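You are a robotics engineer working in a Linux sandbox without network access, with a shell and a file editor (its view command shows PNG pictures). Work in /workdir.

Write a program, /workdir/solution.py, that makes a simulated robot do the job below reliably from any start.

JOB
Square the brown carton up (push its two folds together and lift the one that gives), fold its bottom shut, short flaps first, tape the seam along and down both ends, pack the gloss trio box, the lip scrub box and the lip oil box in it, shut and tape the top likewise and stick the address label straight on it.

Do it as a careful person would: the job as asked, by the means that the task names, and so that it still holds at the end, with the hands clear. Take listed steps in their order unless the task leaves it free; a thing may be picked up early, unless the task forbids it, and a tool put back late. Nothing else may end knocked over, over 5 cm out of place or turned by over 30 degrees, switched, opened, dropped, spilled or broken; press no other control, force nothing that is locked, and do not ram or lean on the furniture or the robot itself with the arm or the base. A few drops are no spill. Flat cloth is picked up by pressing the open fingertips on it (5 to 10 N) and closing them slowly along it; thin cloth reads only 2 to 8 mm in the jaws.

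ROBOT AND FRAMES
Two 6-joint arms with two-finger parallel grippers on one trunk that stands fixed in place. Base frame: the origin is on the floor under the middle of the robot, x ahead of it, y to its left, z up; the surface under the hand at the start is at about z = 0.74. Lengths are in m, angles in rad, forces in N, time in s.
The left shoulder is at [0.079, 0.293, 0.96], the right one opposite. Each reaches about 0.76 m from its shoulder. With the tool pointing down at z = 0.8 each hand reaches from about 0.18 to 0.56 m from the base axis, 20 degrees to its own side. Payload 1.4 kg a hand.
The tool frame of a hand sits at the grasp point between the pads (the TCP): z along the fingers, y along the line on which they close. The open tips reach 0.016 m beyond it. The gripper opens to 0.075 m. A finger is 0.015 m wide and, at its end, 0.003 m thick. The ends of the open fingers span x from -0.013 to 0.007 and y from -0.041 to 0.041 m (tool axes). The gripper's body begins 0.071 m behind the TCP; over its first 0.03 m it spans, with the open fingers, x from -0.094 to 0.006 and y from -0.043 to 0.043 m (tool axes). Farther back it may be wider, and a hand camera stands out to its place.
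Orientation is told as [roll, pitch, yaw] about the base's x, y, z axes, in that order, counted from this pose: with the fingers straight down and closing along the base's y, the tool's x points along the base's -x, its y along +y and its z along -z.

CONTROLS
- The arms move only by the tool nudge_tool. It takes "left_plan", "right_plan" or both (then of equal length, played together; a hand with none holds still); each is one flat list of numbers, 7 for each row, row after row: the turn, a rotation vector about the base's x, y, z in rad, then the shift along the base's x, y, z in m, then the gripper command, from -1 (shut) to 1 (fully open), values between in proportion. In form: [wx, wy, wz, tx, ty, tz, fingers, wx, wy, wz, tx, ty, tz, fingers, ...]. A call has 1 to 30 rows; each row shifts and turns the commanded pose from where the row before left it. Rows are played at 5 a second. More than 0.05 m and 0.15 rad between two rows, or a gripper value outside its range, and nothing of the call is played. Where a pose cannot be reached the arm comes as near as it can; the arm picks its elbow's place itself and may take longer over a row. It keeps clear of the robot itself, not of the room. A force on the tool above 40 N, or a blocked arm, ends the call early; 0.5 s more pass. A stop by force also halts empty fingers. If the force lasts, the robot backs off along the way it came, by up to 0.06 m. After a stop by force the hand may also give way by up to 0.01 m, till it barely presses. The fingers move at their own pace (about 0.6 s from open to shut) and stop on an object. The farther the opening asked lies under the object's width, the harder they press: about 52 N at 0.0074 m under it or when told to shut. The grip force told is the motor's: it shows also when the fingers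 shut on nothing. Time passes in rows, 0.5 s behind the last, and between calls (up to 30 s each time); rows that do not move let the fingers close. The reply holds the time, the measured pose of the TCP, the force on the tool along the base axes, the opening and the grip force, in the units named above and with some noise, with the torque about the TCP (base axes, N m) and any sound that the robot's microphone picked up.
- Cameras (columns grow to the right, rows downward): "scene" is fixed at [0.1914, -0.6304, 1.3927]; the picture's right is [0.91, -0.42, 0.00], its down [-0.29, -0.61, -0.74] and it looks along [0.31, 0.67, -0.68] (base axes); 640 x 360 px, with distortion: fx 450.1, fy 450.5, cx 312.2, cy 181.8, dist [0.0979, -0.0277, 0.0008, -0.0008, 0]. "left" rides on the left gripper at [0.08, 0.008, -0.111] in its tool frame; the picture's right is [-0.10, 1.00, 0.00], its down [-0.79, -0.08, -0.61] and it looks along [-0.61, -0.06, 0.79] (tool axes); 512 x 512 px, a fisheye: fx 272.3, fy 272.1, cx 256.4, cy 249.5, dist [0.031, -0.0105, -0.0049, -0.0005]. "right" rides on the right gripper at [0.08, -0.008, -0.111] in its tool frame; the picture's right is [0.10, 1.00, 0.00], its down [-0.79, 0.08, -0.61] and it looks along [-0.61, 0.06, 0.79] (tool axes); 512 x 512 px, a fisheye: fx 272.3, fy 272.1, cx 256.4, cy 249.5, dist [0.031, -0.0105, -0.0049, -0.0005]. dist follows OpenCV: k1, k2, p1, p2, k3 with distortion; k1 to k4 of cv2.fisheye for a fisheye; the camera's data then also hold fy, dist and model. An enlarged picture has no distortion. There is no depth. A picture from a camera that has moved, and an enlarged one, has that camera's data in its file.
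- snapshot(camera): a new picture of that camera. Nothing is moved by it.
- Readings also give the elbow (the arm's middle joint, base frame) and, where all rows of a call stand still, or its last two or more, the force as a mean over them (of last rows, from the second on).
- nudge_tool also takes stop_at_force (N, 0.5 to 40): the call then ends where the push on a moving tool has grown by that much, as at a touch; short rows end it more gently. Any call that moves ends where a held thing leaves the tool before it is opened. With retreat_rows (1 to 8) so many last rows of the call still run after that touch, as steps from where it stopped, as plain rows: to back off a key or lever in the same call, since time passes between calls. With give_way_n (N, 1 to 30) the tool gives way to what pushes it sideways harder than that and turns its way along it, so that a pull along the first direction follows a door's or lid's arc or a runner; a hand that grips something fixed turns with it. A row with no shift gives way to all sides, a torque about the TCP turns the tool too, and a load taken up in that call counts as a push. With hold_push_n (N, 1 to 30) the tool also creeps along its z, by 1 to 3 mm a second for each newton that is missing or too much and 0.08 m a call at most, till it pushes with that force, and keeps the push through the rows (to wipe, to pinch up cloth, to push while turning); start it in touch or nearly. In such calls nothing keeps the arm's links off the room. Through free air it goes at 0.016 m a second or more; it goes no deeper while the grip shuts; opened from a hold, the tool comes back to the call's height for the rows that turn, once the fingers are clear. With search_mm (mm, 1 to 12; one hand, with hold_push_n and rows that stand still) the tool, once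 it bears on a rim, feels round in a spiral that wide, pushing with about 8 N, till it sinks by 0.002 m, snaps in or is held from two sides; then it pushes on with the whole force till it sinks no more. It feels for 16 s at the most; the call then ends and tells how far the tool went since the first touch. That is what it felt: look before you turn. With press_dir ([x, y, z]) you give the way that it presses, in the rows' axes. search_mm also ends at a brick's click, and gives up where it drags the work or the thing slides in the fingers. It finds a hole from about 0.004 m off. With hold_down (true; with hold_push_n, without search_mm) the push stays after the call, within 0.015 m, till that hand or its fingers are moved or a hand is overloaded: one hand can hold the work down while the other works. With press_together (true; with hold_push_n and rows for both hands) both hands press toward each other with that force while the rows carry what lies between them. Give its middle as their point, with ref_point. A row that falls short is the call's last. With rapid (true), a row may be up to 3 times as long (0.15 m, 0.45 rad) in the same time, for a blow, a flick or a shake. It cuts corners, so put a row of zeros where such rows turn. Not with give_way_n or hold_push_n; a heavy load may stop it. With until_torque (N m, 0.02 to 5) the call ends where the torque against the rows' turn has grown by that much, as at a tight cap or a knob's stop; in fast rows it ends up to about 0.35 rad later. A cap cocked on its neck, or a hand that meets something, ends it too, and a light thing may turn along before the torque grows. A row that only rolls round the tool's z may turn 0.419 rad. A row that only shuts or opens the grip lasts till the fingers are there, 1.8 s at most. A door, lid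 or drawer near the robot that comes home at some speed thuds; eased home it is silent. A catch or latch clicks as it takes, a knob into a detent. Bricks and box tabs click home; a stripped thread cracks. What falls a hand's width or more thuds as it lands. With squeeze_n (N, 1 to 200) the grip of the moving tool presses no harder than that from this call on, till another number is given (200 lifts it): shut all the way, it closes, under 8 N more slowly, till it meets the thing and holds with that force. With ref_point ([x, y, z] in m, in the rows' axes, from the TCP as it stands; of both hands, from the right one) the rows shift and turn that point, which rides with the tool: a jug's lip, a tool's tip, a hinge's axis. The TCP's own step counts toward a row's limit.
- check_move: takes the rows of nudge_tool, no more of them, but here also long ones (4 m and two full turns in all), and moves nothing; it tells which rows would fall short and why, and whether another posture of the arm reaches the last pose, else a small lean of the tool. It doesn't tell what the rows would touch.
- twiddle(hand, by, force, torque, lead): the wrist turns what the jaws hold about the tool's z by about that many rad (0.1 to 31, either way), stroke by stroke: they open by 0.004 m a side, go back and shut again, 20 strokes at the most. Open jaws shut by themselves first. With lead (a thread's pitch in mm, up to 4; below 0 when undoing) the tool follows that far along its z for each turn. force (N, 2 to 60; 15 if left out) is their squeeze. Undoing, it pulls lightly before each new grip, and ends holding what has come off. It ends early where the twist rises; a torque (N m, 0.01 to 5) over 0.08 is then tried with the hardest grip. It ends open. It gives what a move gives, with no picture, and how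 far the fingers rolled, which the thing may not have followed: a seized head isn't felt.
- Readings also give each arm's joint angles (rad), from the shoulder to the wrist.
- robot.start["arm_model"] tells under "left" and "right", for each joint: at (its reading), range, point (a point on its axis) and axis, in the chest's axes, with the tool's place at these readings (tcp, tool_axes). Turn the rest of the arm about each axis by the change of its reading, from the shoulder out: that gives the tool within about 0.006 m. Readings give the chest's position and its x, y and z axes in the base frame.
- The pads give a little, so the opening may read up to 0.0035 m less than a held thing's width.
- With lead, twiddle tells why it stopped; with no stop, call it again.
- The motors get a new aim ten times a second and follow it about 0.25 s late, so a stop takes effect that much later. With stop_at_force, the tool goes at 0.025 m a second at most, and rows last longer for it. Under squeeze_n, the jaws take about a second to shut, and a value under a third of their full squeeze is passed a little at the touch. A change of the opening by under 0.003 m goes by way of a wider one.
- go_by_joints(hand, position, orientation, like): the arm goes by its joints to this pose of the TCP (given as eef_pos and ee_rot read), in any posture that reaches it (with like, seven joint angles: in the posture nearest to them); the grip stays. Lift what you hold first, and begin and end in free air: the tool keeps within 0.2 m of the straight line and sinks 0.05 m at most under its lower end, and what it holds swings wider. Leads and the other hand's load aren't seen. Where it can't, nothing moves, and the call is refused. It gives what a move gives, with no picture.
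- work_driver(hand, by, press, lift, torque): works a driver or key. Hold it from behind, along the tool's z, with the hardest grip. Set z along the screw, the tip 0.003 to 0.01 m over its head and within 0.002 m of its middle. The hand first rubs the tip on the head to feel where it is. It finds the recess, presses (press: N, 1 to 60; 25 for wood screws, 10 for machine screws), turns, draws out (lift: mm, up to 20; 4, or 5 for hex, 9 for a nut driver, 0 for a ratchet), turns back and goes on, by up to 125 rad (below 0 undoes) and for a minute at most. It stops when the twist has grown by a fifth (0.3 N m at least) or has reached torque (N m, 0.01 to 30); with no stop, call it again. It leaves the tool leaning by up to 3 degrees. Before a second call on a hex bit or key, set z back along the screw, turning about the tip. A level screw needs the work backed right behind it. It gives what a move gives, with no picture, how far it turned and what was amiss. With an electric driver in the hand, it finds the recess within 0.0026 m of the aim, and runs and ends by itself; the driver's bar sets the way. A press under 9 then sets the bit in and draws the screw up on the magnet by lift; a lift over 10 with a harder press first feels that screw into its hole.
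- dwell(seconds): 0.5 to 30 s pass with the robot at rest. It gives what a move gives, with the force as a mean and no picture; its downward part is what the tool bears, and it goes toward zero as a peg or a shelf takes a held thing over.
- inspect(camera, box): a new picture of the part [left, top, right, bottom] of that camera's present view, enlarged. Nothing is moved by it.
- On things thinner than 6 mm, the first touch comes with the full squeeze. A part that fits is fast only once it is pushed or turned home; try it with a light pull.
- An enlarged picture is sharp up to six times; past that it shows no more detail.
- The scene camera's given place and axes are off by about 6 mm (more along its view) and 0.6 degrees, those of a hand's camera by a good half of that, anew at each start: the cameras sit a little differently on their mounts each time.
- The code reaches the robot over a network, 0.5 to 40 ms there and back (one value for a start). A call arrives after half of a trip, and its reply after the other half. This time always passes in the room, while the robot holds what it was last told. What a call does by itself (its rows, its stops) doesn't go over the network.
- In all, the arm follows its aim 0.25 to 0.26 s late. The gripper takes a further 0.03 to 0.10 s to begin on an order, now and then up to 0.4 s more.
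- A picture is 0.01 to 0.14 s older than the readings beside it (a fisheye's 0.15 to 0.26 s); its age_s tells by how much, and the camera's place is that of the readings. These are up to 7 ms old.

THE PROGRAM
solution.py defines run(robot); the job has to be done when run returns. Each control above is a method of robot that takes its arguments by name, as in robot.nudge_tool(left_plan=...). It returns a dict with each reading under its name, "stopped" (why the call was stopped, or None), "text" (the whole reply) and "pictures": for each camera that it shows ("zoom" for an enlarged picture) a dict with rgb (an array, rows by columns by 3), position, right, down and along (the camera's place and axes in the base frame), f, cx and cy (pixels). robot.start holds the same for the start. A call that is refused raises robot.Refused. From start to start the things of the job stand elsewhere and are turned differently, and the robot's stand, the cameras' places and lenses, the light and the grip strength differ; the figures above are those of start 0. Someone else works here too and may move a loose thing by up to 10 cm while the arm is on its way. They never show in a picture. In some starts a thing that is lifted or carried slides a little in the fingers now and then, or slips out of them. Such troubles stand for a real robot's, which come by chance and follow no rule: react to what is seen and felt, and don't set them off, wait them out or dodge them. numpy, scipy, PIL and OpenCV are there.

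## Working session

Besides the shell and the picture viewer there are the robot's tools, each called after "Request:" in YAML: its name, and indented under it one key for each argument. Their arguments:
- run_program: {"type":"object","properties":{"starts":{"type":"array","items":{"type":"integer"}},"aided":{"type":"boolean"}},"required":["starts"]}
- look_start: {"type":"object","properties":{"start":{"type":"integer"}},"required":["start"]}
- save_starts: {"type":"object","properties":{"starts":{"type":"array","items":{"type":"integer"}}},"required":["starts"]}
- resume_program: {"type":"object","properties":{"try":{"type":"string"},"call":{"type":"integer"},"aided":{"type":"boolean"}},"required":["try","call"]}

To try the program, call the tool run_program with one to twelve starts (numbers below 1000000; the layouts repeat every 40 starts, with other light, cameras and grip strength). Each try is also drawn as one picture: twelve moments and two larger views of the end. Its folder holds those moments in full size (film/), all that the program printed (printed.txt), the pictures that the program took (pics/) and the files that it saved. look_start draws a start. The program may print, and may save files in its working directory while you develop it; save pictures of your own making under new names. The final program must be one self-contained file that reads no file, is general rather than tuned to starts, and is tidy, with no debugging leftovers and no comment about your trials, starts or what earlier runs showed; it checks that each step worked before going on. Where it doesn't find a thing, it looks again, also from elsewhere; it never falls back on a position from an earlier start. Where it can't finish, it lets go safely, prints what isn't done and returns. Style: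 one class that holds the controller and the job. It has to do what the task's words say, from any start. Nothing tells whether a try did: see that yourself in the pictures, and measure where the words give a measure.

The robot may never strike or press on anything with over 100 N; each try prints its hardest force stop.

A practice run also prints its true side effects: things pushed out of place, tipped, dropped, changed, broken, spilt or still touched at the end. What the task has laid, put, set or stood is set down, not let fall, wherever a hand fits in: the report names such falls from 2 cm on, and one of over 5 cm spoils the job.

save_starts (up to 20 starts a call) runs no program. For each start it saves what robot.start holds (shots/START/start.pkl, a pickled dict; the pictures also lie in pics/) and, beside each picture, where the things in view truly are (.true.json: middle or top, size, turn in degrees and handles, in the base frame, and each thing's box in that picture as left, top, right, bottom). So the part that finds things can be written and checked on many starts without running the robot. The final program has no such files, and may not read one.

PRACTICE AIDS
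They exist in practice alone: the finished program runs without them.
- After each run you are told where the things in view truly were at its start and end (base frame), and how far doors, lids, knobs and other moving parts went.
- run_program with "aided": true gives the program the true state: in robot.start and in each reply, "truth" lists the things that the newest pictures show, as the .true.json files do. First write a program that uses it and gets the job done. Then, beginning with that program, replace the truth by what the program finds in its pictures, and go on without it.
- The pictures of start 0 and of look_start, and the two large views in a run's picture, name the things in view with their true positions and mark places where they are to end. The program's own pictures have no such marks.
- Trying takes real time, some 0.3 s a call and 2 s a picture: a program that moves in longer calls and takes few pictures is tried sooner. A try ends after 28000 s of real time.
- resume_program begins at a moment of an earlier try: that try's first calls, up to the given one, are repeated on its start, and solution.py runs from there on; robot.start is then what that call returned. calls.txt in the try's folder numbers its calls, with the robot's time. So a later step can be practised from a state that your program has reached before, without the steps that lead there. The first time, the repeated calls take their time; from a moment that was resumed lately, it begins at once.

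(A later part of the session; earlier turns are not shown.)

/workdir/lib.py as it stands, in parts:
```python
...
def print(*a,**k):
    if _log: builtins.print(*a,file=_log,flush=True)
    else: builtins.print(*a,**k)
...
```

```bash
cd /workdir; cat src/bb_things.py
```

```text
# ---------------------------------------------------------------- the things

# Half the size of a thing that stands on the table, its colours, its coloured rectangles, the turns at which it is sought,
# and a function that gives its edges and solids for an eye; all in its own frame.
Thing = namedtuple('Thing', 'half colours marks turns shape')
# A level rectangle of one colour; a framed one has another colour all round it.
Mark = namedtuple('Mark', 'colour middle half framed', defaults=(True,))


def block(centre, half):
    return Box(vec(*centre), np.eye(3), vec(*half))


def flat_shape(eye):
    """Edges and creases of the flat carton; x runs from the fold under its upper short wall to the other fold."""
    def at(x, y):
        return vec(x, y, min((x + .19) / .16, 1) * .0056)

    edges = [edge(at(.19, -.048), at(.19, .048), EX, STEP), edge(at(-.03, -.045), at(-.03, .045), EX, LINE)]
    for k in (1, -1):
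        edges += [edge(at(.188, k * .052), at(.188, k * .128), EX, STEP),
                  edge(at(-.187, k * .0465), at(-.033, k * .0465), EY, LINE),
                  edge(at(-.027, k * .05), at(.187, k * .05), EY, LINE),
                  edge(at(-.03, k * .055), at(-.03, k * .125), EX, LINE)]
        facing = (eye[1] * k - .13) / eye[2]
        if facing < 0:
            edges += [edge(at(-.027, k * .13), at(.187, k * .13), EY * k, STEP),
                      edge(at(-.187, k * .1265), at(-.033, k * .1265), EY * k, STEP)]
        else:
            edges += [edge(vec(-.187, k * .13, -.007), vec(.027, k * .13, -.007), EY * k, STEP)]
        if facing > .3:
            edges += [edge(at(-.027, k * .13), at(.187, k * .13), -EY * k, STEP)]
    height = -.007 * (eye[0] < -.19)
    return joined(edges + [edge(vec(-.189, -.125, height), vec(-.189, .125, height), -EX, STEP)]), []


def plain_box(colour, *half):
    box = block((0, 0, 0), half)
    return Thing(box.half, [colour], [Mark(colour, (0, 0, z), half[:2]) for z in (half[2], -half[2])],
                 np.arange(-90, 90, 9) * (.5 if half[0] == half[1] else 1), lambda eye: (edges_of([box], .007), [box]))


ROLLER, ROLL, GUN_WEIGHT = vec(.141, -.05, 0), vec(.036, .009, 0), 4.5
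HANDLE = block((-.0915, -.017, 0), (.0615, .0105, .017))
GUN_EDGES = joined([circle(ROLL + EZ * .024, .052, 40), circle(ROLL + EZ * .0243, .036, 32),
                    circle(ROLL + EZ * .028, .0134, 12), circle(ROLLER + EZ * .025, .012, 12), edges_of([HANDLE], .009)])
GUN_BALLS = np.array([[x, -.017, 0, .019] for x in (-.14, -.11, -.08, -.05)]
                     + [[*(ROLL + heading(a) * .026), .032] for a in range(0, 360, 60)]
                     + [[x, y, z, .012] for x, y in ((.141, -.05), (.118, -.034), (.1, -.02)) for z in (-.018, .018)])
LABEL = block((0, -.026, .0375), (.038, .057, .0002))
FEEDER = block((0, .004, 0), (.06, .055, .037))
BOXES = ('gloss trio box', 'lip scrub box', 'lip oil box')
THINGS = {
    'flat carton': Thing(vec(.19, .13, .007), ['card'], [Mark('card', (0, 0, 0), (.19, .13))], range(-88, 90, 4), flat_shape),
    'gloss trio box': plain_box('pink', .0525, .025, .013),
    'lip oil box': plain_box('yellow', .0475, .016, .016),
    'lip scrub box': plain_box('green', .026, .026, .02),
    'tape gun': Thing(vec(.154, .063, .029), ['red', 'tape', 'black'],
                      [Mark('red', (.036, .009, .026), (.034, .034)), Mark('red', (-.09, -.017, .015), (.06, .012))],
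                      range(-180, 180, 6), lambda eye: (GUN_EDGES, [HANDLE, block(ROLL, (.04, .04, .022))])),
    'label feeder': Thing(vec(.06, .085, .038), ['white', 'black'],
                          [Mark('white', LABEL.c, LABEL.half[:2]), Mark('black', (0, .045, .037), (.055, .011), False)]
                          + [Mark('black', (x, 0, .037), (.009, .05), False) for x in (-.05, .05)],
                          range(-90, 90, 6), lambda eye: (edges_of([LABEL, FEEDER], .009), [LABEL, FEEDER])),
    'label': plain_box('white', .057, .038, .0002),
    'table': Thing(vec(.36, .6, 0), [], [Mark('wood', (0, 0, 0), (.36, .6), False)], range(-60, 60, 2), None),
    'leaflet': Thing(vec(.21, .03, 0), [], [Mark('white', (0, .03, 0), (.21, .03)), Mark('wood', (0, -.015, 0), (.21, .015), False)],
                     range(-21, 22, 3), None)}

# The set-up carton: the middle of its walls; its axes, along its long walls, across them and along the tube; how far
# it is off square; and the angles of the two short and the two long flaps, at the upper and at the lower end.
Carton = namedtuple('Carton', 'c R skew flaps')
# How two hands hold the carton: half the way between them, their push, how far beside its middle, and their grip command.
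Clamp = namedtuple('Clamp', 'half push beside grip')
BOARD, FLAP, TOP = .0035, .08, .0535
# The flap that each hand folds.
FLAP_OF = {'short': {'right': 0, 'left': 1}, 'long': {'left': 2, 'right': 3}}
# The angles of an end's flaps at the stages of shutting it.
STAGES = OPEN, *_ = (0, 0, 0, 0), (50, 50, 0, 0), (86, 86, 0, 0), (88, 88, 52, 52), (90, 90, 90, 90)


def panels(carton):
    """The carton's walls and flaps, by name."""
    (u, f, w), found = carton.R.T, {}
    across, square = mix(f, u, carton.skew), mix(u, -f, carton.skew)
    for i, (middle, inward) in enumerate(((u * .11, -square), (u * -.11, square), (across * .08, -f), (across * -.08, f))):
        kind, width, height = ('short', .08, .0465) if i < 2 else ('long', .11, .05)
        side = np.cross(w, inward)
        found[f'carton wall {i}'] = Box(carton.c + middle - inward * BOARD / 2, np.stack([inward, side, w], 1),
                                        vec(BOARD / 2, width + .002, height))
        for end, out, angle in zip(('upper', 'lower'), (w, -w), carton.flaps[:, i]):
            along, face = mix(out, inward, angle), mix(inward, -out, angle)
            found[f'carton {end} {kind} flap {i}'] = Box(
                carton.c + middle + out * height + along * FLAP / 2 - face * BOARD / 2,
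                np.stack([face, side, along], 1), vec(BOARD / 2, width - .002, FLAP / 2))
    return found


def settled(carton):
    """The carton, set down on the table."""
    lowest = min(box.c[2] - np.abs(box.R[2]) @ box.half for box in panels(carton).values())
    return carton._replace(c=carton.c + EZ * (TABLE - lowest))


def lying(flat, skew):
    """The tube that the flat carton makes when its lower wall stays in place."""
    u, w, _ = flat.R.T
    return settled(Carton(flat.c - u * .08 * (1 + sin(skew)), np.c_[u, -EZ, w], skew, np.zeros((2, 4))))


def faced_up(carton):
    """A standing carton with the end that is on top as its upper end and its long axis pointing to the right."""
    c, R, skew, flaps = carton
    if R[2, 2] < -.5:
        R, skew, flaps = R * vec(1, -1, -1), -skew, flaps[::-1, [0, 1, 3, 2]]
    if R[2, 2] > .5 and R[:, 0] @ heading(-60) < 0:
        R, flaps = R * vec(-1, -1, 1), flaps[:, [1, 0, 3, 2]]
    return Carton(c, R, skew, flaps)


def on(box, grasp, lift=0, force=None):
    """The waypoint for a grasp that is given in the frame of the box."""
    return Way(box.c + box.R @ grasp.p + EZ * lift, box.R @ grasp.R, grasp.grip, force)


def between(a, b, share):
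    """The box that is part of the way from a to b."""
    return Box(a.c + (b.c - a.c) * share, turn(turn_of(b.R @ a.R.T) * share) @ a.R, a.half)


def apart(a, b):
    """How far the farthest corner of a box lies from where it was."""
    return length(corners(a) - corners(b)).max()


def finger_on(h, box, hold, lift=0, force=None):
    """Shut fingers on a point of the box, leaning away from their arm's root and rolled as the hold tells."""
    point, lean, roll = hold
    p = box.c + box.R @ point
    out = unit(at_height(p - ARMS[h].root, 0))
    return poke(p + EZ * lift, frame_zx(mix(-EZ, out, lean), -out) @ yawed(roll), -EZ, force)


def holds_at(points):
    return [(point, lean, roll) for point in points for lean in (10, 25, 38, 48, -12, -28) for roll in (0, 45, -45, 90, -90)]


def balls_of(name):
    """The balls that cover a thing that is carried, in its own frame."""
    return GUN_BALLS if name == 'tape gun' else np.c_[corners(block((0, 0, 0), THINGS[name].half - .008)), [.008] * 8]


def symmetries(name):
    """The turns that leave a small box as it was."""
    return range(0, 360, 90 if THINGS[name].half[0] == THINGS[name].half[1] else 180)


def grasps_on(name, leans):
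    """The ways to take a small box across its width, in its own frame."""
    half = THINGS[name].half
    return [Way(EZ * max(.024 - half[2], half[2] - .004), frame_zy(mix(-EZ, heading(yaw), lean), heading(yaw + 90)), 1)
            for lean in leans for yaw in symmetries(name)]


def gun_grasps(side):
    """The ways to take the gun's handle: with the hand's camera toward the nose (-1) or away from it (1)."""
    return [Way(vec(-.045, -.017, -.004), frame_zy(mix(-EZ, EX, lean), EY * side), .6)
            for lean in ((15, 20, 10) if side < 0 else (0, 10, 20, 30, -10, 40))]


# Balls that cover the flat carton, and these with the room that squaring it up takes.
FLAT_BALLS = np.array([[x, y, 0, .06] for x in np.linspace(-.15, .15, 5) for y in (-.09, 0, .09)])
SQUARING_BALLS = np.vstack([FLAT_BALLS, [[-.225, y, 0, .07] for y in (-.085, .085)], [[-.28, .045, .04, .07], [.2, 0, 0, .07]]])
ACROSS, ASLANT = -90, -32
# Where a kind of work is best done: a place or that of other work, the carton's yaw, balls that cover the room that it takes,
# the least distance from the table's edge, and the greatest from the left arm's root.
Work = namedtuple('Work', 'wish yaw balls margin reach')
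WORK = {'squaring': Work((.41, -.14), ACROSS, SQUARING_BALLS, .11, 1),
        'short flaps': Work((.39, -.01), ACROSS, np.array([[0, 0, 0, .17]]), .095, 1),
        'long flaps': Work((.42, -.04), ASLANT, np.array([[0, 0, 0, .19]]), .13, 1),
        'packing': Work('short flaps', ACROSS, np.array([[x, y, 0, .06] for x in (-.075, .075) for y in (-.045, .045)]), .085, .445)}
# Where the left hand works most easily.
HANDY = vec(.35, .26, TABLE)
# The leans of the hand that packs a box, and of the hand that only moves it.
UPRIGHT = (0, 4, -4)
LEANING = UPRIGHT + (15, -15, 25, -25, 35, -35, 45, -45)
# Where each box lies in the carton: across it, and over its floor.
STOWAGE = {'gloss trio box': (-.028, 0), 'lip scrub box': (-.034, .026), 'lip oil box': (.034, 0)}
# Azimuth and pitch of the pictures that give the overview.
GLANCES = {'left': ((-40, 3), (-45, 44), (0, 14), (-10, 44)), 'right': ((-35, 8), (-25, 42), (20, 34), (45, 5))}
FURTHER_GLANCES = {'left': ((-70, 25), (-25, 25), (15, 0)), 'right': ((-5, 15), (50, 25), (75, 0))}
```

```bash
cd /workdir; cat src/d_see.py
```

```text
    # ------------------------------------------------------------ looking

    def view_of(self, h):
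        picture, (p, R) = self.reading['pictures'][h], self.read_pose(h)
        axes = np.c_[picture['right'], picture['down'], picture['along']]
        self.mount[h] = Camera((picture['position'] - p) @ R, R.T @ axes,
                               [picture[k] for k in ('f', 'fy', 'cx', 'cy')] + list(picture['dist']))
        view = View(h, inverse(ARMS[h], p, R)[0], self.mount[h], np.log(picture['rgb'].astype(np.float32) + 8))
        camera, blind = self.camera(view), blind_spots(view.mount, opening(self.width(h)), view.image.shape[:2])
        centres, radii = self.balls(OTHER[h])
        sizes = 1.2 * camera.lens[0] * (radii + .012) / length(centres - camera.p)
        for pixel, size in zip(project(camera, centres), sizes):
            cv2.circle(blind, pixel.astype(int), int(size), 1, -1)
        view.image[blind > 0] = np.nan
        return view

    def snap(self, h):
        self.wait(.5)
        self.reading = {**self.reading, **self.robot.snapshot(camera=h)}
        return self.view_of(h)

    def camera(self, view):
        return camera_of(view, self.error[view.hand])

    def perch(self, h, azimuth, pitch, z=1.01):
        """A waypoint high over the near part of the table; the azimuth counts outward."""
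        out = heading(azimuth if h == 'left' else -azimuth)
        return Way(at_height(ARMS[h].root + out * .26, z), frame_zx(mix(-EZ, out, pitch), -out), 1)

    def rest(self, h):
        self.go(h, self.perch(h, -5 if h == 'left' else 25, 15))

    def glance(self, h, azimuth, pitch):
        self.go(h, self.perch(h, azimuth, pitch))
        return self.snap(h)

    def view_ways(self, h, centre, leans, distances, ease=.7):
        """Waypoints within easy reach from which the camera looks at the centre."""
        draws = self.rng.uniform((0, 0, leans[0], distances[0]), (360, 360, leans[1], distances[1]), (2500, 4))
        ways = [gaze_at(centre, mix(-EZ, heading(a), lean), distance, heading(b)) for a, b, lean, distance in draws]
        score = self.rate(h, [[way] for way in ways], room=.045)
        ways = [way for way, x in zip(ways, score) if x > min(ease, score.max() - .1)]
        if score.max() < .3:
            raise Trouble(f'the {h} camera cannot be brought near enough')
        return ways, np.array([inverse(self.arm[h], way.p, way.R)[0] for way in ways])

    def look(self, h, points, leans=(0, 60), ignore=(), side=EZ):
        """A picture, rather from that side, in which as many of the points as may be are in clear sight."""
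        centre = points.mean(0)
        ways, q = self.view_ways(h, centre, leans, length(points - centre).max() + vec(.13, .33), .7 if side is EZ else .5)
        blind = cv2.dilate(blind_spots(self.mount[h], 1, (512, 512)), np.ones((25, 25)))
        cameras = [carried(self.mount[h], way.p, way.R) for way in ways]
        pixels = np.array([project(camera, points) for camera in cameras])
        columns, rows = np.moveaxis(np.clip(pixels, 10, 501).astype(int), -1, 0)
        lost = (blind[rows, columns] > 0) | (np.abs(pixels - 256) > 246).any(-1)
        solids = [box for name, box in self.room.items() if not name.startswith(('table', *ignore))]
        lost |= np.array([hidden(camera.p, points, solids) for camera in cameras])
        rays = np.array([camera.p - centre for camera in cameras])
        cost = lost.mean(1) + .12 * np.abs(q - self.target[h].q).max(1) + .7 * length(rays) - .3 * unit(rays) @ side
        self.go(h, ways[cost.argmin()])
        return self.snap(h)

    def tints_at(self, view, points, solids=()):
        camera = self.camera(view)
        found = tints(colours(cv2.blur(view.image, (3, 3)), project(camera, points))) - self.wood[view.hand]
        found[hidden(camera.p, points, solids)] = np.nan
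        return found

    def chart(self, views, colour, points):
        """How like the colour each point is, from -.5 to .5; 0 where it is not seen."""
        total, weights = 0, 1e-4
        for view in views:
            like = likeness(self.tints_at(view, points, [self.room['trunk']]), colour) - .5
            weight = np.isfinite(like) * unit(self.camera(view).p - points)[..., 2] ** 4
            total, weights = total + np.nan_to_num(like) * weight, weights + weight
        return (total / weights).astype(np.float32)

    def seek(self, name, views, guess, within, turns=None):
        """Where the thing's colours are best seen round the guess, and how well."""
        thing = THINGS[name]
        cell = .0035 + .015 * min(thing.half[:2])
        points = square_grid(int((within + thing.half.max()) / cell), cell) + guess.c
        allowed = length(points - guess.c) < within
        charts = [self.chart(views, mark.colour, points + EZ * mark.middle[2]) for mark in thing.marks]
        if name == 'table':
            charts = [np.maximum(charts[0], -.1)]
        else:
            allowed &= self.on_table(points, 0)
        yaws = yaw_of(guess.R[:, 0]) + vec(*(thing.turns if turns is None else turns))
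        score, index, yaw = best_match(charts, cell, thing.marks, yaws, allowed)
        return Box(points.reshape(-1, 3)[index], yawed(yaw), thing.half), score

    def fit(self, views, names, model, spreads, reach, wobble=WOBBLE):
        images = [(view.image, cut_out(view.image, self.wood[view.hand], names) if names else view.image) for view in views]
        return fit_edges(images, [self.camera(view) for view in views], model, spreads, reach, self.rng, wobble)

    def fit_thing(self, name, box, views, spread, reach, wobble=WOBBLE):
        """The thing's box, shifted and turned so that its edges lie on those in the pictures, and the fit."""
        def box_at(x):
            return Box(box.c + vec(x[0], x[1], 0), yawed(x[2]) @ box.R, box.half)

        def model(x, eye):
            edges, solids = THINGS[name].shape((eye - box.c) @ box.R)
            c, R, _ = box_at(x)
            return placed(edges, c, R), [moved(solid, c, R) for solid in solids]

        fit = self.fit(views, THINGS[name].colours, model, vec(1, 1, .7 / box.half[0] / DEG) * spread, reach, wobble)
        return box_at(fit.x), fit

    def gauge(self, h, centre, count):
        """Pictures of the centre from postures that differ as much as they can."""
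        ways, q = self.view_ways(h, centre, (0, 52), (.25, .4))
        J = np.array([np.c_[jacobian(self.arm[h], x), np.eye(6)[:, :2] * .5] for x in q]) * vec(10, 10, 10, 3, 3, 3)[:, None]
        known, chosen, views = np.eye(8), [], []
        for _ in range(count):
            gains = known + np.swapaxes(J, 1, 2) @ J
            chosen.append(np.argmax(np.linalg.slogdet(gains)[1] - 9 * np.isin(range(len(q)), chosen)))
            known = gains[chosen[-1]]
        for i in sorted(chosen, key=lambda i: q[i, 5]):
            self.go(h, ways[i])
            views.append(self.snap(h))
        self.rest(h)
        return views

    def calibrate(self, views, anew):
        """Finds the errors of the arms and their cameras from pictures of the flat carton."""
        start, sights = self.room['flat carton'], []
        if anew:
            guess = start._replace(R=self.table_top.R @ yawed(-90))
            boxes = [self.seek('flat carton', [view], guess, .13)[0] for view in views]
            start = min(boxes, key=lambda box: np.median([apart(box, other) for other in boxes]))
        for view in views:
            box = self.seek('flat carton', [view], start, .1, range(-16, 17, 4))[0] if anew else start
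            fit = self.fit_thing('flat carton', box, [view], 1e-6, 40 if anew else 20, WOBBLE * (12 if anew else 2.5))[1]
            if np.nanmean(fit.support) > .2 and np.isfinite(fit.support).mean() > .45:
                doubt = np.linalg.inv(fit.information[3:, 3:] + np.eye(6) * 1e3) + np.diag(WOBBLE * .7) ** 2
                camera = carried(fit.cameras[0], -box.c @ box.R, box.R.T)
                sights.append((view, camera, np.linalg.cholesky(np.linalg.inv(doubt))))
        if not sights:
            raise Trouble('the flat carton is not seen')

        def unpack(x):
            box = Box(start.c + vec(x[0], x[1], 0) * .1, yawed(x[2] * 20) @ start.R, start.half)
            return box, dict(zip(HANDS, x[3:].reshape(2, -1) * ERROR_SPREADS))

        def misses(x):
            (box, error), rows = unpack(x), []
            for view, camera, weights in sights:
                seen, due = carried(camera, box.c, box.R), camera_of(view, error[view.hand])
                rows.append(np.r_[(due.p - seen.p) @ seen.R, turn_of(seen.R.T @ due.R)] @ weights)
            return np.array(rows)

        x = np.zeros(3 + 2 * len(ERROR_SPREADS))
        J = np.stack([(misses(step) - misses(x)) * 100 for step in np.eye(len(x)) * .01], -1)
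        for _ in range(15):
            miss = misses(x)
            trust = 1 / (1 + (length(miss) / max(5, 1.5 * np.median(length(miss)))) ** 2)
            weighted = (J * trust[:, None, None]).reshape(-1, len(x))
            x -= np.linalg.solve(weighted.T @ weighted + np.eye(len(x)), weighted.T @ (miss * trust[:, None]).ravel() + x)
        if min(sum(sight[0].hand == h and off < 9 for sight, off in zip(sights, length(miss))) for h in HANDS) < 5:
            raise Trouble('the flat carton is not seen well enough to gauge the arms')
        self.room['flat carton'], self.error = unpack(x)
        for h in HANDS:
            self.arm[h] = arm_of(h, self.error[h])
            self.stay(h, 1)
        return length(miss)

    def on_table(self, points, margin):
        table = self.table_top
        return (np.abs((points - table.c) @ table.R)[..., :2] < table.half[:2] - margin).all(-1)

    def chart_room(self, views):
        """Finds the table, with the walls and the clutter beside it, and the leaflet."""
        self.table_top = c, R, half = self.seek('table', views, block((.55, -.15, TABLE), (0, 0, 0)), .3)[0]
        self.room['side wall'] = moved(block((.3, half[1] + .2, 0), (1, .2, 1)), c, R)
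        self.room['rear wall'] = moved(block((half[0] + .2, 0, 0), (.2, 1, 1)), c, R)
        self.room['clutter'] = moved(block((0, -half[1] - .3, 0), (.4, .24, .12)), c, R)
        c, R, _ = self.seek('leaflet', views, Box(c + R[:, 0] * .14, R @ yawed(-90), half), .16)[0]
        self.room['leaflet'] = moved(block((0, .02, .16), (.23, .025, .17)), c, R @ turn(-34 * DEG * EX))

    def gauge_wood(self, views):
        """The tint of the table's wood in each camera: it is brighter than most of what lies before the robot."""
        for h in HANDS:
            found = np.vstack([self.tints_at(view, square_grid(30, .01) * (.7, 1.2, 0) + (.45, -.12, TABLE)).reshape(-1, 3)
                               for view in views if view.hand == h])
            found = found[np.isfinite(found[:, 0])]
            low, high = np.percentile(found[:, 0], (55, 90))
            self.wood[h] = self.wood[h] + np.median(found[(found[:, 0] > low) & (found[:, 0] < high)], 0)

    def overview(self, glances):
        self.rest('right')
        views = []
        for h in HANDS:
            views += [self.glance(h, *aim) for aim in glances[h]]
            self.rest(h)
        return views

    def find(self, name, views):
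        """Seeks a thing all over the table, in further pictures if need be."""
        R = self.room[name].R if name in self.room else self.table_top.R @ yawed(-90)
        guess = Box(self.table_top.c + EZ * THINGS[name].half[2], R, THINGS[name].half)
        for glances in (None, FURTHER_GLANCES):
            views += self.overview(glances) if glances else []
            box, score = self.seek(name, views, guess, .7)
            if score > (.2 if name in ('label feeder', 'flat carton') else .3):
                self.room[name] = box
                return
        raise Trouble(f'the {name} is not found')

    def recognize(self, name, views):
        """Takes the thing's place from pictures that show it from near by; tells whether it was where it was thought."""
        before = self.room[name]
        box, score = self.seek(name, views, before, .13)
        box, fit = self.fit_thing(name, box, views, *((.004, 14) if name in BOXES else (.008, 24)))
        if score < .24 or np.nanmean(fit.support) < .15:
            return None
        self.room[name] = box
        return apart(before, box)

    def locate(self, name, *hands):
        """Looks at a thing from near by, again if it has been moved, and all over the table if it is gone."""
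        for _ in range(4):
            moved_by = self.recognize(name, [self.look(h, corners(self.room[name]), ignore=[name]) for h in hands])
            if moved_by is None:
                self.find(name, self.overview(GLANCES))
            elif moved_by < .045:
                return self.room[name]
        raise Trouble(f'the {name} is not seen clearly')

    def see_gun_in_hand(self):
        """Corrects the grasp by what the gun has slid and turned in the jaws."""
        view, (name, _, grasp, _, _), (p, R) = self.snap('right'), self.held['right'], self.pose('right')[:2]

        def grasp_at(x):
            return grasp._replace(p=grasp.p + vec(x[0], 0, x[1]), R=turn(EY * x[2] * DEG) @ grasp.R)

        def model(x, eye):
            axes = R @ grasp_at(x).R.T
            return placed(GUN_EDGES, p - axes @ grasp_at(x).p, axes), []

        fit = self.fit([view], [], model, vec(.005, .004, 1.5), 40, WOBBLE / 3)
        self.hold('right', name, self.held['right'].origin, grasp_at(fit.x))

    def set_carton(self, carton):
        self.carton = carton
        self.room.pop('flat carton', None)
        self.room.update(panels(carton))

    def fit_carton(self, guess, views, skew, flaps):
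        """How well a carton near the guess fits the pictures, that carton and the cameras; skew and flaps are spreads."""
        def carton_at(x):
            return settled(Carton(guess.c + vec(x[0], x[1], 0), yawed(x[2]) @ guess.R, guess.skew + x[3],
                                  guess.flaps + vec(x[4:], OPEN)))

        def model(x, eye):
            boxes = panels(carton_at(x)).values()
            return edges_of(boxes, .016), boxes

        fit = self.fit(views, [], model, np.r_[.02, .02, 8, skew, np.ones(4) * flaps], 80)
        points = model(fit.x, None)[0].points
        cells = np.vstack([np.rint(project(camera, points) / 20) + 1000 * i for i, camera in enumerate(fit.cameras)])
        support = np.full(len(cells), np.nan)
        np.fmax.at(support, np.unique(cells, axis=0, return_inverse=True)[1].ravel(), fit.support)
        return np.nanmean(support), carton_at(fit.x), fit.cameras

    @staticmethod
    def scan_flaps(carton, views, cameras):
        """The carton with each upper flap at the angle at which its rim and its sides lie best on edges in the pictures."""
        def with_flap(i, angle):
            flaps = carton.flaps.copy()
            flaps[0, i] = angle
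            return carton._replace(flaps=flaps)

        def evidence(i, angle):
            solids, total = panels(with_flap(i, angle)), float(abs(angle - carton.flaps[0, i]) < 8)
            c, R, half = solids[f"carton upper {'short' if i < 2 else 'long'} flap {i}"]
            face, side, up = (R * half).T
            edges = joined([part for p in (c + face, c - face) for part in (
                edge(p + up - side, p + up + side, gap=half[1] / 6),
                *[edge(p + end - up * .4, p + end + up, gap=.014) for end in (side, -side)])])
            for view, camera in zip(views, cameras):
                profiles, seen = edge_profiles(view.image, *trace(camera, edges), edges.kinds, 2)
                found = np.where(seen & ~hidden(camera.p, edges.points, solids.values()), profiles.max(1) - .65, np.nan)
                total += np.nansum(np.fmax(*found.reshape(2, -1)) * np.repeat((1, 1.5), (12, 8)))
            return total

        for i in (3, 2, 1, 0):
            if i > 1 or carton.flaps[0, 2:].min() < 70:
                carton = with_flap(i, max(range(-14, 104, 2), key=partial(evidence, i)))
        return carton

    def see_carton(self, others=(), skew=2, flaps=3):
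        """Takes the carton's place and angles from new pictures; it may also be in one of the other states."""
        for _ in range(3):
            states = [self.carton, *others]
            points = np.vstack([corners(box) for box in panels(self.carton).values()])
            views = [self.look(h, points, (25, 65), ['carton']) for h in HANDS]
            fits = [self.fit_carton(state, views, skew, flaps) for state in states]
            if max(fit[0] for fit in fits) < .45:
                for c, R, *angles in states * (24 // len(states)):
                    x, y, yaw = self.rng.normal(size=3) * (.06, .06, 12)
                    fits.append(self.fit_carton(Carton(c + vec(x, y, 0), yawed(yaw) @ R, *angles), views, skew, flaps))
            support, carton, cameras = max(fits, key=lambda fit: fit[0])
            if support > .3 and carton.R[2, 2] > .5:
                scanned = self.scan_flaps(carton, views, cameras)
                if np.abs(scanned.flaps - carton.flaps).max() > 10:
                    support, carton, _ = self.fit_carton(scanned, views, 2, 3)
            self.set_carton(carton)
            if support > .38 and length(carton.c - states[0].c) < .05 and length(turn_of(carton.R @ states[0].R.T)) < .5:
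                return views
        raise Trouble('the carton is not seen clearly')

    def bare_seam(self):
        """For places 5 mm apart, along the seam and down both ends: whether they look like the card beside them."""
        (c, R, _, _), contrast = self.carton, np.nan
        along, across = np.meshgrid(np.linspace(-.145, .145, 59), (-.045, -.011, .011, .045))
        points = c + np.stack([np.clip(along, -.114, .114), across, TOP - np.maximum(np.abs(along) - .114, 0)], -1) @ R.T
        normals = np.where(np.abs(along[..., None]) > .114, np.sign(along[..., None]) * R[:, 0], EZ)
        for h, k in zip(HANDS, (-1, 1)):
            view = self.look(h, points[:, along[0] * k > .02].reshape(-1, 3), (25, 80), side=R[:, 0] * k * 4 + EZ * 2)
            tint = self.tints_at(view, points, [Box(c, R, vec(.113, .083, .053))])
            tint[dot(unit(self.camera(view).p - points), normals) < .3] = np.nan
            contrast = np.fmax(contrast, length((tint[1:3] - tint[::3]) * (.3, 1, 1)).min(0))
        return contrast < .08

    def is_taped(self):
        return np.convolve(self.bare_seam(), np.ones(3)).max() < 3

    def is_packed(self, name):
        """Whether the box's colour is seen inside the carton."""
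        c, R, _, _ = self.carton
        points = c + square_grid(20, .005) * (1, .7, 0) @ R.T
        view = self.look('left', points[::8, ::8].reshape(-1, 3), (0, 25))
        like = likeness(self.tints_at(view, points, panels(self.carton).values()), THINGS[name].colours[0])
        return np.nansum(like) > 25
```

```bash
cd /workdir; cat src/z_dev.py; grep -n "^def \|^[A-Z_, ]* = " src/a_base.py src/ba_vision.py
```

```text
# ================================================================ development shim (not in the final program)
import builtins, pickle, sys, os, glob, time, traceback
np.set_printoptions(precision=4, suppress=True, linewidth=200)
LOG = None
def log(*a):
    builtins.print(*a, file=LOG, flush=True)
def I(x): return ','.join(str(int(round(v))) if np.isfinite(v) else 'nan' for v in np.ravel(x))
def plain(x):
    if isinstance(x, tuple) and hasattr(x, '_fields'): return {'__nt': type(x).__name__, 'v': [plain(v) for v in x]}
    if isinstance(x, dict): return {k: plain(v) for k, v in x.items()}
    if isinstance(x, (list, tuple)): return type(x)(plain(v) for v in x)
    return x
def unplain(x):
    if isinstance(x, dict) and '__nt' in x: return globals()[x['__nt']](*[unplain(v) for v in x['v']])
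    if isinstance(x, dict): return {k: unplain(v) for k, v in x.items()}
    if isinstance(x, (list, tuple)): return type(x)(unplain(v) for v in x)
    return x
def caller(n=1):
    f = sys._getframe(2); names = []
    while f and len(names) < n:
        if f.f_code.co_name not in ('play', 'move', 'go', 'snap', 'view_of', 'attempt', '<lambda>', '<listcomp>', 'look', 'glance', 'jaws', 'choose', 'choose_pair'): names.append(f'{f.f_code.co_name}:{f.f_lineno}')
        f = f.f_back
    return '<'.join(names)
def flat_true(T):
    a = []; b = []
    for k, p in (('', (0, 0)), (' left wall', (-.03, 0)), (' back wall', (.16, 0)), (' right wall', (.19, 0)), (' back top flap', (.16, .0905)), (' back bottom flap', (.16, -.0905)), (' front top flap', (0, .0905)), (' front bottom flap', (0, -.0905)), (' left top flap', (-.03, .087)), (' left bottom flap', (-.03, -.087)), (' right top flap', (.19, .087)), (' right bottom flap', (.19, -.087))):
        if 'brown carton' + k in T: a.append(complex(*p)); b.append(complex(*T['brown carton' + k]['centre'][:2]))
    if len(a) < 3: return None
    a = np.array(a); b = np.array(b); r = ((b - b.mean()) * np.conj(a - a.mean())).sum(); r /= abs(r); c = b.mean() - r * (a.mean() - .08)
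    return Box(vec(c.real, c.imag, TABLE + .007), yawed(np.angle(r) / DEG), THINGS['flat carton'].half)
SIDES = ('right', 'left', 'front', 'back')
def tube_true(T, old):
    """the true carton in its own frame (z toward the top); angles that are not listed stay as in old"""
    flaps = old.flaps.copy() if old else np.zeros((2, 4)); skew = old.skew if old else 0
    for e, end in enumerate(('top', 'bottom')):
        for i, side in enumerate(SIDES):
            if f'brown carton {side} {end} flap' in T: flaps[e, i] = T[f'brown carton {side} {end} flap']['now']
    for side, k in (('left', 1), ('right', 1), ('back', -1)):
        if f'brown carton {side} wall' in T: skew = k * (T[f'brown carton {side} wall']['now'] - 90)
    P = panels(Carton(0 * EZ, np.eye(3), skew, flaps)); a = []; b = []
    for i, side in enumerate(SIDES):
        kind = 'short' if i < 2 else 'long'
        for mine, name in ((f'carton wall {i}', f'brown carton {side} wall' if side != 'front' else 'brown carton'), (f'carton upper {kind} flap {i}', f'brown carton {side} top flap'), (f'carton lower {kind} flap {i}', f'brown carton {side} bottom flap')):
            if name in T: a.append(P[mine].c); b.append(T[name]['centre'])
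    if len(a) < 4: return None
    a = np.array(a); b = np.array(b); R = Rotation.align_vectors(b - b.mean(0), a - a.mean(0))[0].as_matrix()
    return Carton(b.mean(0) - R @ a.mean(0), R, skew, flaps)
def like(t, mine):
    """the true carton, with its axes named as in mine"""
    c, R, skew, flaps = t
    if R[:, 2] @ mine.R[:, 2] < 0: R, skew, flaps = R * vec(1, -1, -1), -skew, flaps[::-1, [0, 1, 3, 2]]
    if R[:, 0] @ mine.R[:, 0] < 0: R, flaps = R * vec(-1, -1, 1), flaps[:, [1, 0, 3, 2]]
    return Carton(c, R, skew, flaps)
class Spy:
    def __init__(s, robot): s.r, s.n, s.truth, s.start, s.Refused = robot, 0, {}, robot.start, robot.Refused; s.take(robot.start)
    def take(s, reply):
        s.fresh = {t['name']: t for t in reply.get('truth') or []}; s.truth.update(s.fresh)
        return reply
    def __getattr__(s, name):
        def call(**k):
            s.n += 1
            r = s.take(getattr(s.r, name)(**k))
            if r.get('stopped'): log('stopped', s.n, caller(4).split('<', 1)[-1], r['stopped'][:70])
            for m in re.findall('(left|right) hand out of reach.*?: (row.*)', r['text']): log('SHORT', s.n, caller(4).split('<', 1)[-1], *m)
            return r
        return call
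class Dev(Packer):
    USE_TRUTH = True
    def __init__(s, robot):
        super().__init__(Spy(robot)); s.pics = 0; s.frame = (0 * EZ, np.eye(3)); s.true_tube = None; s.first = 0; s.last_step = 99; s.seen = {}; s.sups = []
    def view_of(s, h):
        v = super().view_of(h); s.pics += 1; name = f'{s.pics:03d}_{h[0]}'; s.seen.update(s.robot.fresh)
        cv2.imwrite(name + '.png', s.reading['pictures'][h]['rgb'][:, :, ::-1])
        pickle.dump(plain(dict(view=v._replace(image=None), blind=np.packbits(np.isnan(v.image[..., 0])), truth=s.robot.truth, fresh=s.robot.fresh, state=s.state(), where=caller(3))), open(name + '.pkl', 'wb'))
        return v
    def state(s): return {k: v for k, v in s.__dict__.items() if k not in ('robot', 'reading', 'rng', 'seen', 'first', 'last_step')}
    def mine(s, x): return x._replace(c=s.frame[0] + s.frame[1] @ x.c, R=s.frame[1] @ x.R)
    def true_box(s, name, T):
        if name == 'flat carton': b = flat_true(T); return b and s.mine(b)
        t = T.get(name.replace('tape', 'red tape'))
        if name == 'label feeder':
            t = T.get('address label')
            return t and s.mine(Box(vec(*t['centre']) - yawed(t['yaw']) @ LABEL.c, yawed(t['yaw']), THINGS[name].half))
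        return t and s.mine(Box(vec(*t['centre']), yawed(t['yaw']), THINGS[name].half))
    def miss(s, name, T):
        t, b = s.true_box(name, T), s.room[name]
        if not t: return '?'
        return f"{I((b.c - t.c)[:2] * 1e3)} {wrap(yaw_of(b.R[:, 0]) - yaw_of(t.R[:, 0]), 90 if 'scrub' in name else 180 if 'box' in name else 360):.1f}"
    def calibrate(s, views, anew):
        miss = super().calibrate(views, anew); t = flat_true(s.robot.truth); b = s.room['flat carton']
        if t: R = b.R @ t.R.T; s.frame = (b.c - R @ t.c, R); log('cal', len(views), I(miss), 'frame', I((b.c - t.c) * 1e3), round(yaw_of(R[:, 0]), 1))
        return miss
    def seek(s, name, views, guess, within, turns=None):
        r = super().seek(name, views, guess, within, turns); s.score = r[1]; return r
    def fit(s, *a, **k):
        r = super().fit(*a, **k); s.support = np.nanmean(r.support); return r
    def find(s, name, views):
        try: super().find(name, views)
        except Trouble:
            t = s.true_box(name, s.robot.truth); log('NOT FOUND', name)
            if not (t and s.USE_TRUTH): raise
            s.room[name] = t
        log('find', name, round(s.score, 2), s.miss(name, s.robot.truth), 'at', I(s.room[name].c[:2] * 1e3), I(yaw_of(s.room[name].R[:, 0])))
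    def recognize(s, name, views):
        r = super().recognize(name, views); T = s.seen; s.seen = {}
        log(f'  #{s.pics} recognize', name, f'{s.score:.2f} {s.support:.2f} moved', r and round(r * 1e3), 'err', s.miss(name, T), 'at', I(s.room[name].c[:2] * 1e3), I(yaw_of(s.room[name].R[:, 0])), caller())
        return r
    def look(s, h, *a, **k):
        if sys._getframe(2).f_code.co_name != 'x' and h == 'left': s.seen = {}
        return super().look(h, *a, **k)
    def fit_carton(s, *a):
        r = super().fit_carton(*a); s.sups.append(r[0]); return r
    def is_packed(s, name):
        r = super().is_packed(name); t = tube_true(s.robot.fresh, s.true_tube); T = s.robot.truth
        if t: t = like(t, s.carton._replace(R=s.frame[1].T @ s.carton.R))
        log(f'  #{s.pics} packed', r, *[f"{n.split()[1]} {I((vec(*T[n]['centre']) - t.c) @ t.R * 1e3)} {wrap(T[n]['yaw'] - yaw_of(t.R[:, 0]), 90):.0f}" for n in BOXES if t and n in s.robot.fresh])
        return r
    def show(s, c): return f"{I(c.c * 1e3)} u{I(c.R[:, 0] * 100)} skew {c.skew:.0f} flaps {I(c.flaps[0])}/{I(c.flaps[1])}"
    def see_carton(s, *a, **k):
        guess = s.carton; s.seen = {}; s.sups = []; r = super().see_carton(*a, **k); s.support = max(s.sups); t = tube_true(s.seen, s.true_tube); c = s.carton
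        if t:
            s.true_tube = t; t = like(s.mine(t), c); rot = turn_of(c.R @ t.R.T) / DEG
            log(f'  #{s.pics} carton true', s.show(t), f'| guess off {I((guess.c - t.c) * 1e3)} {I(turn_of(guess.R @ t.R.T) / DEG)} | fit {s.support:.2f}/{len(s.sups)} err', I((c.c - t.c) * 1e3), I(rot), f'{c.skew - t.skew:.0f}', I(c.flaps[0] - t.flaps[0]), caller())
            if s.USE_TRUTH and (length(c.c - t.c) > .012 or length(rot) > 5 or abs(c.skew - t.skew) > 6 or np.abs(c.flaps[0] - t.flaps[0]).max() > 15):
                s.set_carton(t._replace(R=turn(-rot * DEG * vec(-1, -1, 0)) @ t.R if length(rot[:2]) < 5 else t.R)); log('     (truth used)')
        else: log(f'  #{s.pics} carton fit', s.show(c), f'{s.support:.2f}', caller())
        return r
    def play(s, targets):
        try: super().play(targets)
        except Trouble:
            log('STOP', caller(2), s.reading['time_s'], s.reading['stopped']); log({h: [I(t[h].q / DEG) for t in targets[::4]] for h in targets[0]}, {h: I(s.joints(h) / DEG) for h in HANDS}); raise
        ang = ' '.join(''.join(w[0] for w in k.split()[2:]) + f"={t['now']:.0f}" for k, t in s.robot.fresh.items() if 'now' in t and abs(t['now']) > 3)
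        builtins.print(s.robot.n, f"t{s.reading['time_s']:.0f}", caller(2), *[f"{h[0]}:{I(s.pose(h).p * 1e3)} lag{I(s.lag(h) * 1e3)} F{I(s.reading[h + '_force'])} off{length(s.sent[h][0] - s.read_pose(h)[0]) * 1e3:.0f}/{length(turn_of(s.sent[h][1] @ s.read_pose(h)[1].T)) / DEG:.0f} w{s.width(h) * 1e3:.0f} q{I(s.joints(h) / DEG)}" for h in targets[0]], ang, *re.findall('heard: .*', s.reading['text']), file=MOVES, flush=True)
    def roll_on(s, hold, along, over, pitch, *a):
        r = super().roll_on(hold, along, over, pitch, *a); at = s.gun_way(0, 0, 0).at
        builtins.print('     roller aim', I((along * 1e3, over * 1e3, pitch)), 'at', I(vec(*r) * 1e3), 'side', I(s.lag('right', at) @ s.carton.R[:, 1] * 1e3), s.true_roller(), file=MOVES, flush=True)
        return r
    def true_roller(s):
        T = s.robot.fresh; g = T.get('red tape gun'); t = tube_true(T, s.true_tube)
        if not (g and t and g.get('handles')): return ''
        t = like(t, s.carton._replace(R=s.frame[1].T @ s.carton.R)); hd = g['handles'][0]; hd = hd['at'] if isinstance(hd, dict) and 'at' in hd else hd
        try: a = (vec(*g['centre']) - t.c) @ t.R * (-1, 1, 1); b = (vec(*hd) - t.c) @ t.R * (-1, 1, 1)
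        except Exception: return str(g)
        d = a - b; ang = np.arctan2(d[2], d[0]) - np.arctan2(-.017, -.0915) - np.pi
        return f"| true gun c {I(a * 1e3)} handle {I(b * 1e3)} carton {I((s.mine(t).c - s.carton.c) @ s.carton.R * 1e3)} {I(turn_of(s.mine(t).R @ s.carton.R.T) / DEG)}"
    def bare_seam(s):
        r = super().bare_seam(); log(f'  #{s.pics} seam', ''.join('.' if x else '#' for x in r)); return r
    def steps(s): return super().steps()[s.first:s.last_step + 1]
    def mark(s, i, name):
        pickle.dump(plain(dict(state=s.state(), truth=s.robot.truth, n=s.robot.n)), open(f'step{i}.pkl', 'wb'))
        for f in (LOG, MOVES): builtins.print(f"STEP {i} {name} call {s.robot.n} t{s.reading['time_s']:.0f} real {time.time() - T0:.0f}", file=f, flush=True)
    def attempt(s, name, step):
        i = [x[0] for x in Packer.steps(s)].index(name); s.mark(i, name)
        def logged():
            try: step()
            except Trouble as t: log('TROUBLE', t, [f'{x.name}:{x.lineno}' for x in traceback.extract_tb(t.__traceback__)[1:]]); raise
        r = super().attempt(name, logged)
        if r and i == s.last_step: s.mark(i + 1, 'next')
        return r
def run(robot):
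    global LOG, MOVES, T0
    LOG = open('log.txt', 'w'); MOVES = open('moves.txt', 'w'); T0 = time.time()
    s = Dev(robot); s.last_step = LAST
    if RESUME:
        d = unplain(pickle.load(open(f'/workdir/runs/{RESUME[0]}/step{RESUME[1]}.pkl', 'rb'))); s.__dict__.update(d['state']); s.first = RESUME[1]; s.robot.n = d.get('n', 316); s.robot.truth = {**d['truth'], **s.robot.truth}
    try: s.work()
    except Exception: log(traceback.format_exc()); raise
    finally: log(f"END call {s.robot.n} t{s.reading['time_s']:.0f} real {time.time() - T0:.0f}")
src/a_base.py:16:EX, EY, EZ = np.eye(3)
src/a_base.py:17:DEG = np.pi / 180
src/a_base.py:18:HANDS = ('left', 'right')
src/a_base.py:19:OTHER = {'left': 'right', 'right': 'left'}
src/a_base.py:20:TABLE = .74
src/a_base.py:32:def vec(*values):
src/a_base.py:36:def dot(a, b):
src/a_base.py:40:def length(v):
src/a_base.py:44:def unit(v):
src/a_base.py:48:def cos(angle):
src/a_base.py:52:def sin(angle):
src/a_base.py:56:def mix(a, b, angle):
src/a_base.py:61:def heading(angle):
src/a_base.py:65:def yaw_of(v):
src/a_base.py:69:def wrap(angle, period=360):
src/a_base.py:73:def turn(rotation_vector):
src/a_base.py:77:def turn_of(R):
src/a_base.py:81:def yawed(angle):
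src/a_base.py:85:def frame_zx(z, x):
src/a_base.py:91:def frame_zy(z, y):
src/a_base.py:95:def at_height(p, z):
src/a_base.py:99:def box_gap(box, points):
src/a_base.py:104:def corners(box):
src/a_base.py:108:def ball_gap(a, b):
src/a_base.py:116:ARMS = {'left': Arm(vec(.06, .3, .96), np.eye(3)), 'right': Arm(vec(.06, -.3, .96), np.eye(3))}
src/a_base.py:117:SHOULDER, UPPER_ARM, FOREARM, WRIST, HAND, HAND_OFFSET, ELBOW_BEND = .02, .264, .2523, .0739, .1664, .044, 13.76 * DEG
src/a_base.py:118:LIMITS = np.array([[-140, 140], [-88, 118], [14, 175], [-88, 88], [2, 178], [-118, 118]]) * DEG
src/a_base.py:119:STIFFNESS = vec(80, 80, 80, 10, 10, 10)
src/a_base.py:120:FRICTION = vec(.42, 1.05, 1, 1.15, .9, .78) * DEG
src/a_base.py:121:TIP = vec(0, 0, .016)
src/a_base.py:122:LENS = vec(.08, 0, -.111)
src/a_base.py:123:FINGER_BALLS = np.array([[0, .002, .011, .005], [-.005, .003, -.003, .008], [-.002, .005, -.02, .008],
src/a_base.py:126:PALM_BALLS = np.array([[x, y, -.072, .018] for x in (-.079, -.044, -.009) for y in (-.028, 0, .028)]
src/a_base.py:129:FINGER_ENDS = [0, 1, 2, 3, 7, 8, 9, 10]
src/a_base.py:139:def forward(arm, q):
src/a_base.py:160:def inverse(arm, p, R):
src/a_base.py:179:def jacobian(arm, q):
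src/a_base.py:184:def arm_balls(arm, q, grip, held=None):
src/a_base.py:195:def opening(width):
src/a_base.py:200:def tip(p, R, grip=None, force=None, at=TIP):
src/a_base.py:205:def poke(p, R, way, force=None):
src/a_base.py:210:def shifted(way, shift):
src/a_base.py:214:def fan(z, x, spreads=(12, 24), rolls=range(0, 360, 30)):
src/a_base.py:220:def pace(rows, gentle_end):
src/ba_vision.py:12:STEP, LINE, ANY = range(3)
src/ba_vision.py:13:GAZE = frame_zx(vec(-.3, 0, 1), EX)
src/ba_vision.py:14:WOBBLE = np.repeat([.002, .35 * DEG], 3)
src/ba_vision.py:15:ERROR_SPREADS = np.r_[vec(1, 1, 1, 2.5, 2, 2.5) * DEG, .003, .003, .004, [.35 * DEG] * 3, .009, .007, .004, [.7 * DEG] * 3]
src/ba_vision.py:17:COLOURS = {'wood': (0, 0, 0, .4, .04), 'card': (-.35, .07, .07, .4, .04), 'tape': (-.32, .23, .32, .6, .11),
src/ba_vision.py:22:def project(camera, points):
src/ba_vision.py:31:def wobbled(camera, x):
src/ba_vision.py:35:def carried(mount, p, R):
src/ba_vision.py:39:def arm_of(hand, error):
src/ba_vision.py:43:def camera_of(view, error):
src/ba_vision.py:48:def colours(image, pixels):
src/ba_vision.py:54:def tints(values):
src/ba_vision.py:58:def likeness(tint, colour):
src/ba_vision.py:64:def gaze_at(target, direction, distance, up):
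src/ba_vision.py:66:    R = frame_zx(direction, up) @ GAZE.T
src/ba_vision.py:70:def blind_spots(mount, grip, size):
src/ba_vision.py:84:def hidden(eye, points, solids):
src/ba_vision.py:95:def square_grid(reach, cell):
src/ba_vision.py:100:def best_match(charts, cell, marks, yaws, allowed):
src/ba_vision.py:115:def edge(a, b, side=EZ, kind=ANY, gap=.012):
src/ba_vision.py:122:def circle(centre, radius, count):
src/ba_vision.py:127:def joined(edges):
src/ba_vision.py:131:def placed(edges, c, R):
src/ba_vision.py:135:def moved(box, c, R):
src/ba_vision.py:140:def block_edges(half, gap):
src/ba_vision.py:146:def edges_of(boxes, gap=.012):
src/ba_vision.py:150:def trace(camera, edges):
src/ba_vision.py:159:def edge_profiles(image, pixels, along, across, kinds, reach):
src/ba_vision.py:171:def climb(J, x, profiles, blur, rng):
src/ba_vision.py:186:def snuggle(J, x, profiles):
src/ba_vision.py:200:def cut_out(image, wood, names):
src/ba_vision.py:208:def fit_edges(images, cameras, model, spreads, reach, rng, wobble):
src/ba_vision.py:226:            J = np.zeros((len(pixels), len(x)))
```

```bash
cd /workdir; cat lg.sh mv.sh; for s in 162 164 167 168 170 171 174 181 183 184; do echo "== $s"; awk '/^STEP (5|6|12|13|14) /{p=1} /^STEP (7|8|15) /{p=0} p' runs/056_start$s/log.txt | grep "^STEP\|carton true" | sed -e 's/| guess.*fit/|/' -e 's/carton true//' -e 's/call.*//' -e 's/err.* / /' | python3 -c "
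import sys,re,math
for l in sys.stdin:
    m=re.search(r'(\S+) u(-?\d+),(-?\d+),\S+ skew (\S+) flaps (\S+)/.* (\w+):',l)
    print(f'[{m[1].rsplit(\",\",1)[0]} y{math.degrees(math.atan2(int(m[3]),int(m[2]))):.0f} {m[6][:5]}]' if m else 'S'+l.split()[1],end=' ')
print()"; done
```

```text
#!/bin/sh
# lg.sh RUN [from-pattern]: compact log
grep -v "^left_\|^right_\|^time\|^find\|^cal\|^lef$\|^chest\|^{'" runs/$1/log.txt | sed -n "/${2:-STEP 2}/,\$p" | grep -v "recognize.*0\.[3-9][0-9] 0\.[3-9][0-9] moved [0-9] " | sed 's/ the / /g; s/carton true //; s/flaps //; s/STEP \([0-9]*\) .* call/S\1/; s/ real.*//' | cut -c1-${3:-200}
#!/bin/sh
# mv.sh RUN STEP PATTERN [from,to] : compact moves of one step
awk -v s="$2" '/^STEP/{on=($2==s)} on' runs/$1/moves.txt | grep -E "$3" | sed -E 's/[a-z_]+:([0-9]+)<[a-z_<>]+:[0-9]+/\1/; s/ [lr]w=[0-9]*//g; s/ w0//g; s/ t[0-9]+ / /' | sed -n "${4:-1,40}p" | cut -c1-${5:-200}
== 162
S5 [420,-36 y-32 place] [421,-41 y-33 fold_] S6 [470,-81 y-19 tape] S12 [420,-41 y-33 place] [420,-44 y-32 fold_] S13 [420,-44 y-32 tape] S14 
== 164
S5 [468,-42 y-32 place] [471,-48 y-33 fold_] S6 [491,-64 y-22 tape] S12 [472,-44 y-33 place] [473,-44 y-31 fold_] S13 [473,-45 y-31 tape] S14 
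== 167
S5 [423,-54 y-32 place] [425,-56 y-32 fold_] S6 [427,-69 y-27 tape] S12 [422,-52 y-33 place] [424,-53 y-32 fold_] S13 [424,-53 y-32 tape] S14 
== 168
S5 [410,-107 y-33 place] [411,-111 y-33 fold_] S6 [417,-119 y-27 tape] S12 [409,-109 y-33 place] [411,-114 y-33 fold_] S13 [415,-116 y-32 tape] S14 
== 170
S5 [415,-41 y-32 place] [418,-49 y-33 fold_] S6 [424,-61 y-27 tape] S12 [418,-42 y-33 place] [417,-43 y-31 fold_] S13 [417,-43 y-31 tape] S14 
== 171
S5 [419,-39 y-32 place] [442,-27 y-41 fold_] S6 [443,-21 y-39 work] 
== 174
S5 [418,-75 y-32 place] [417,-76 y-31 fold_] S6 [421,-87 y-26 tape] S12 [423,-80 y-33 place] [423,-82 y-31 fold_] S13 [423,-82 y-31 tape] S14 
== 181
S5 [439,-91 y-32 place] [443,-94 y-31 fold_] S6 [514,-136 y-17 tape] S12 [438,-95 y-33 place] [439,-100 y-32 fold_] S13 [529,-133 y-10 tape] S14 
== 183
S5 [413,-121 y-31 place] [416,-125 y-31 fold_] S6 [423,-132 y-26 tape] S12 [416,-121 y-33 place] [417,-123 y-31 fold_] S13 [422,-126 y-30 tape] S14 
== 184
S5 [416,-81 y-32 place] [421,-79 y-33 fold_] S6 [463,-115 y-22 tape] S12 [418,-86 y-33 place] [417,-86 y-32 fold_] S13 [418,-86 y-32 tape] S14 
```

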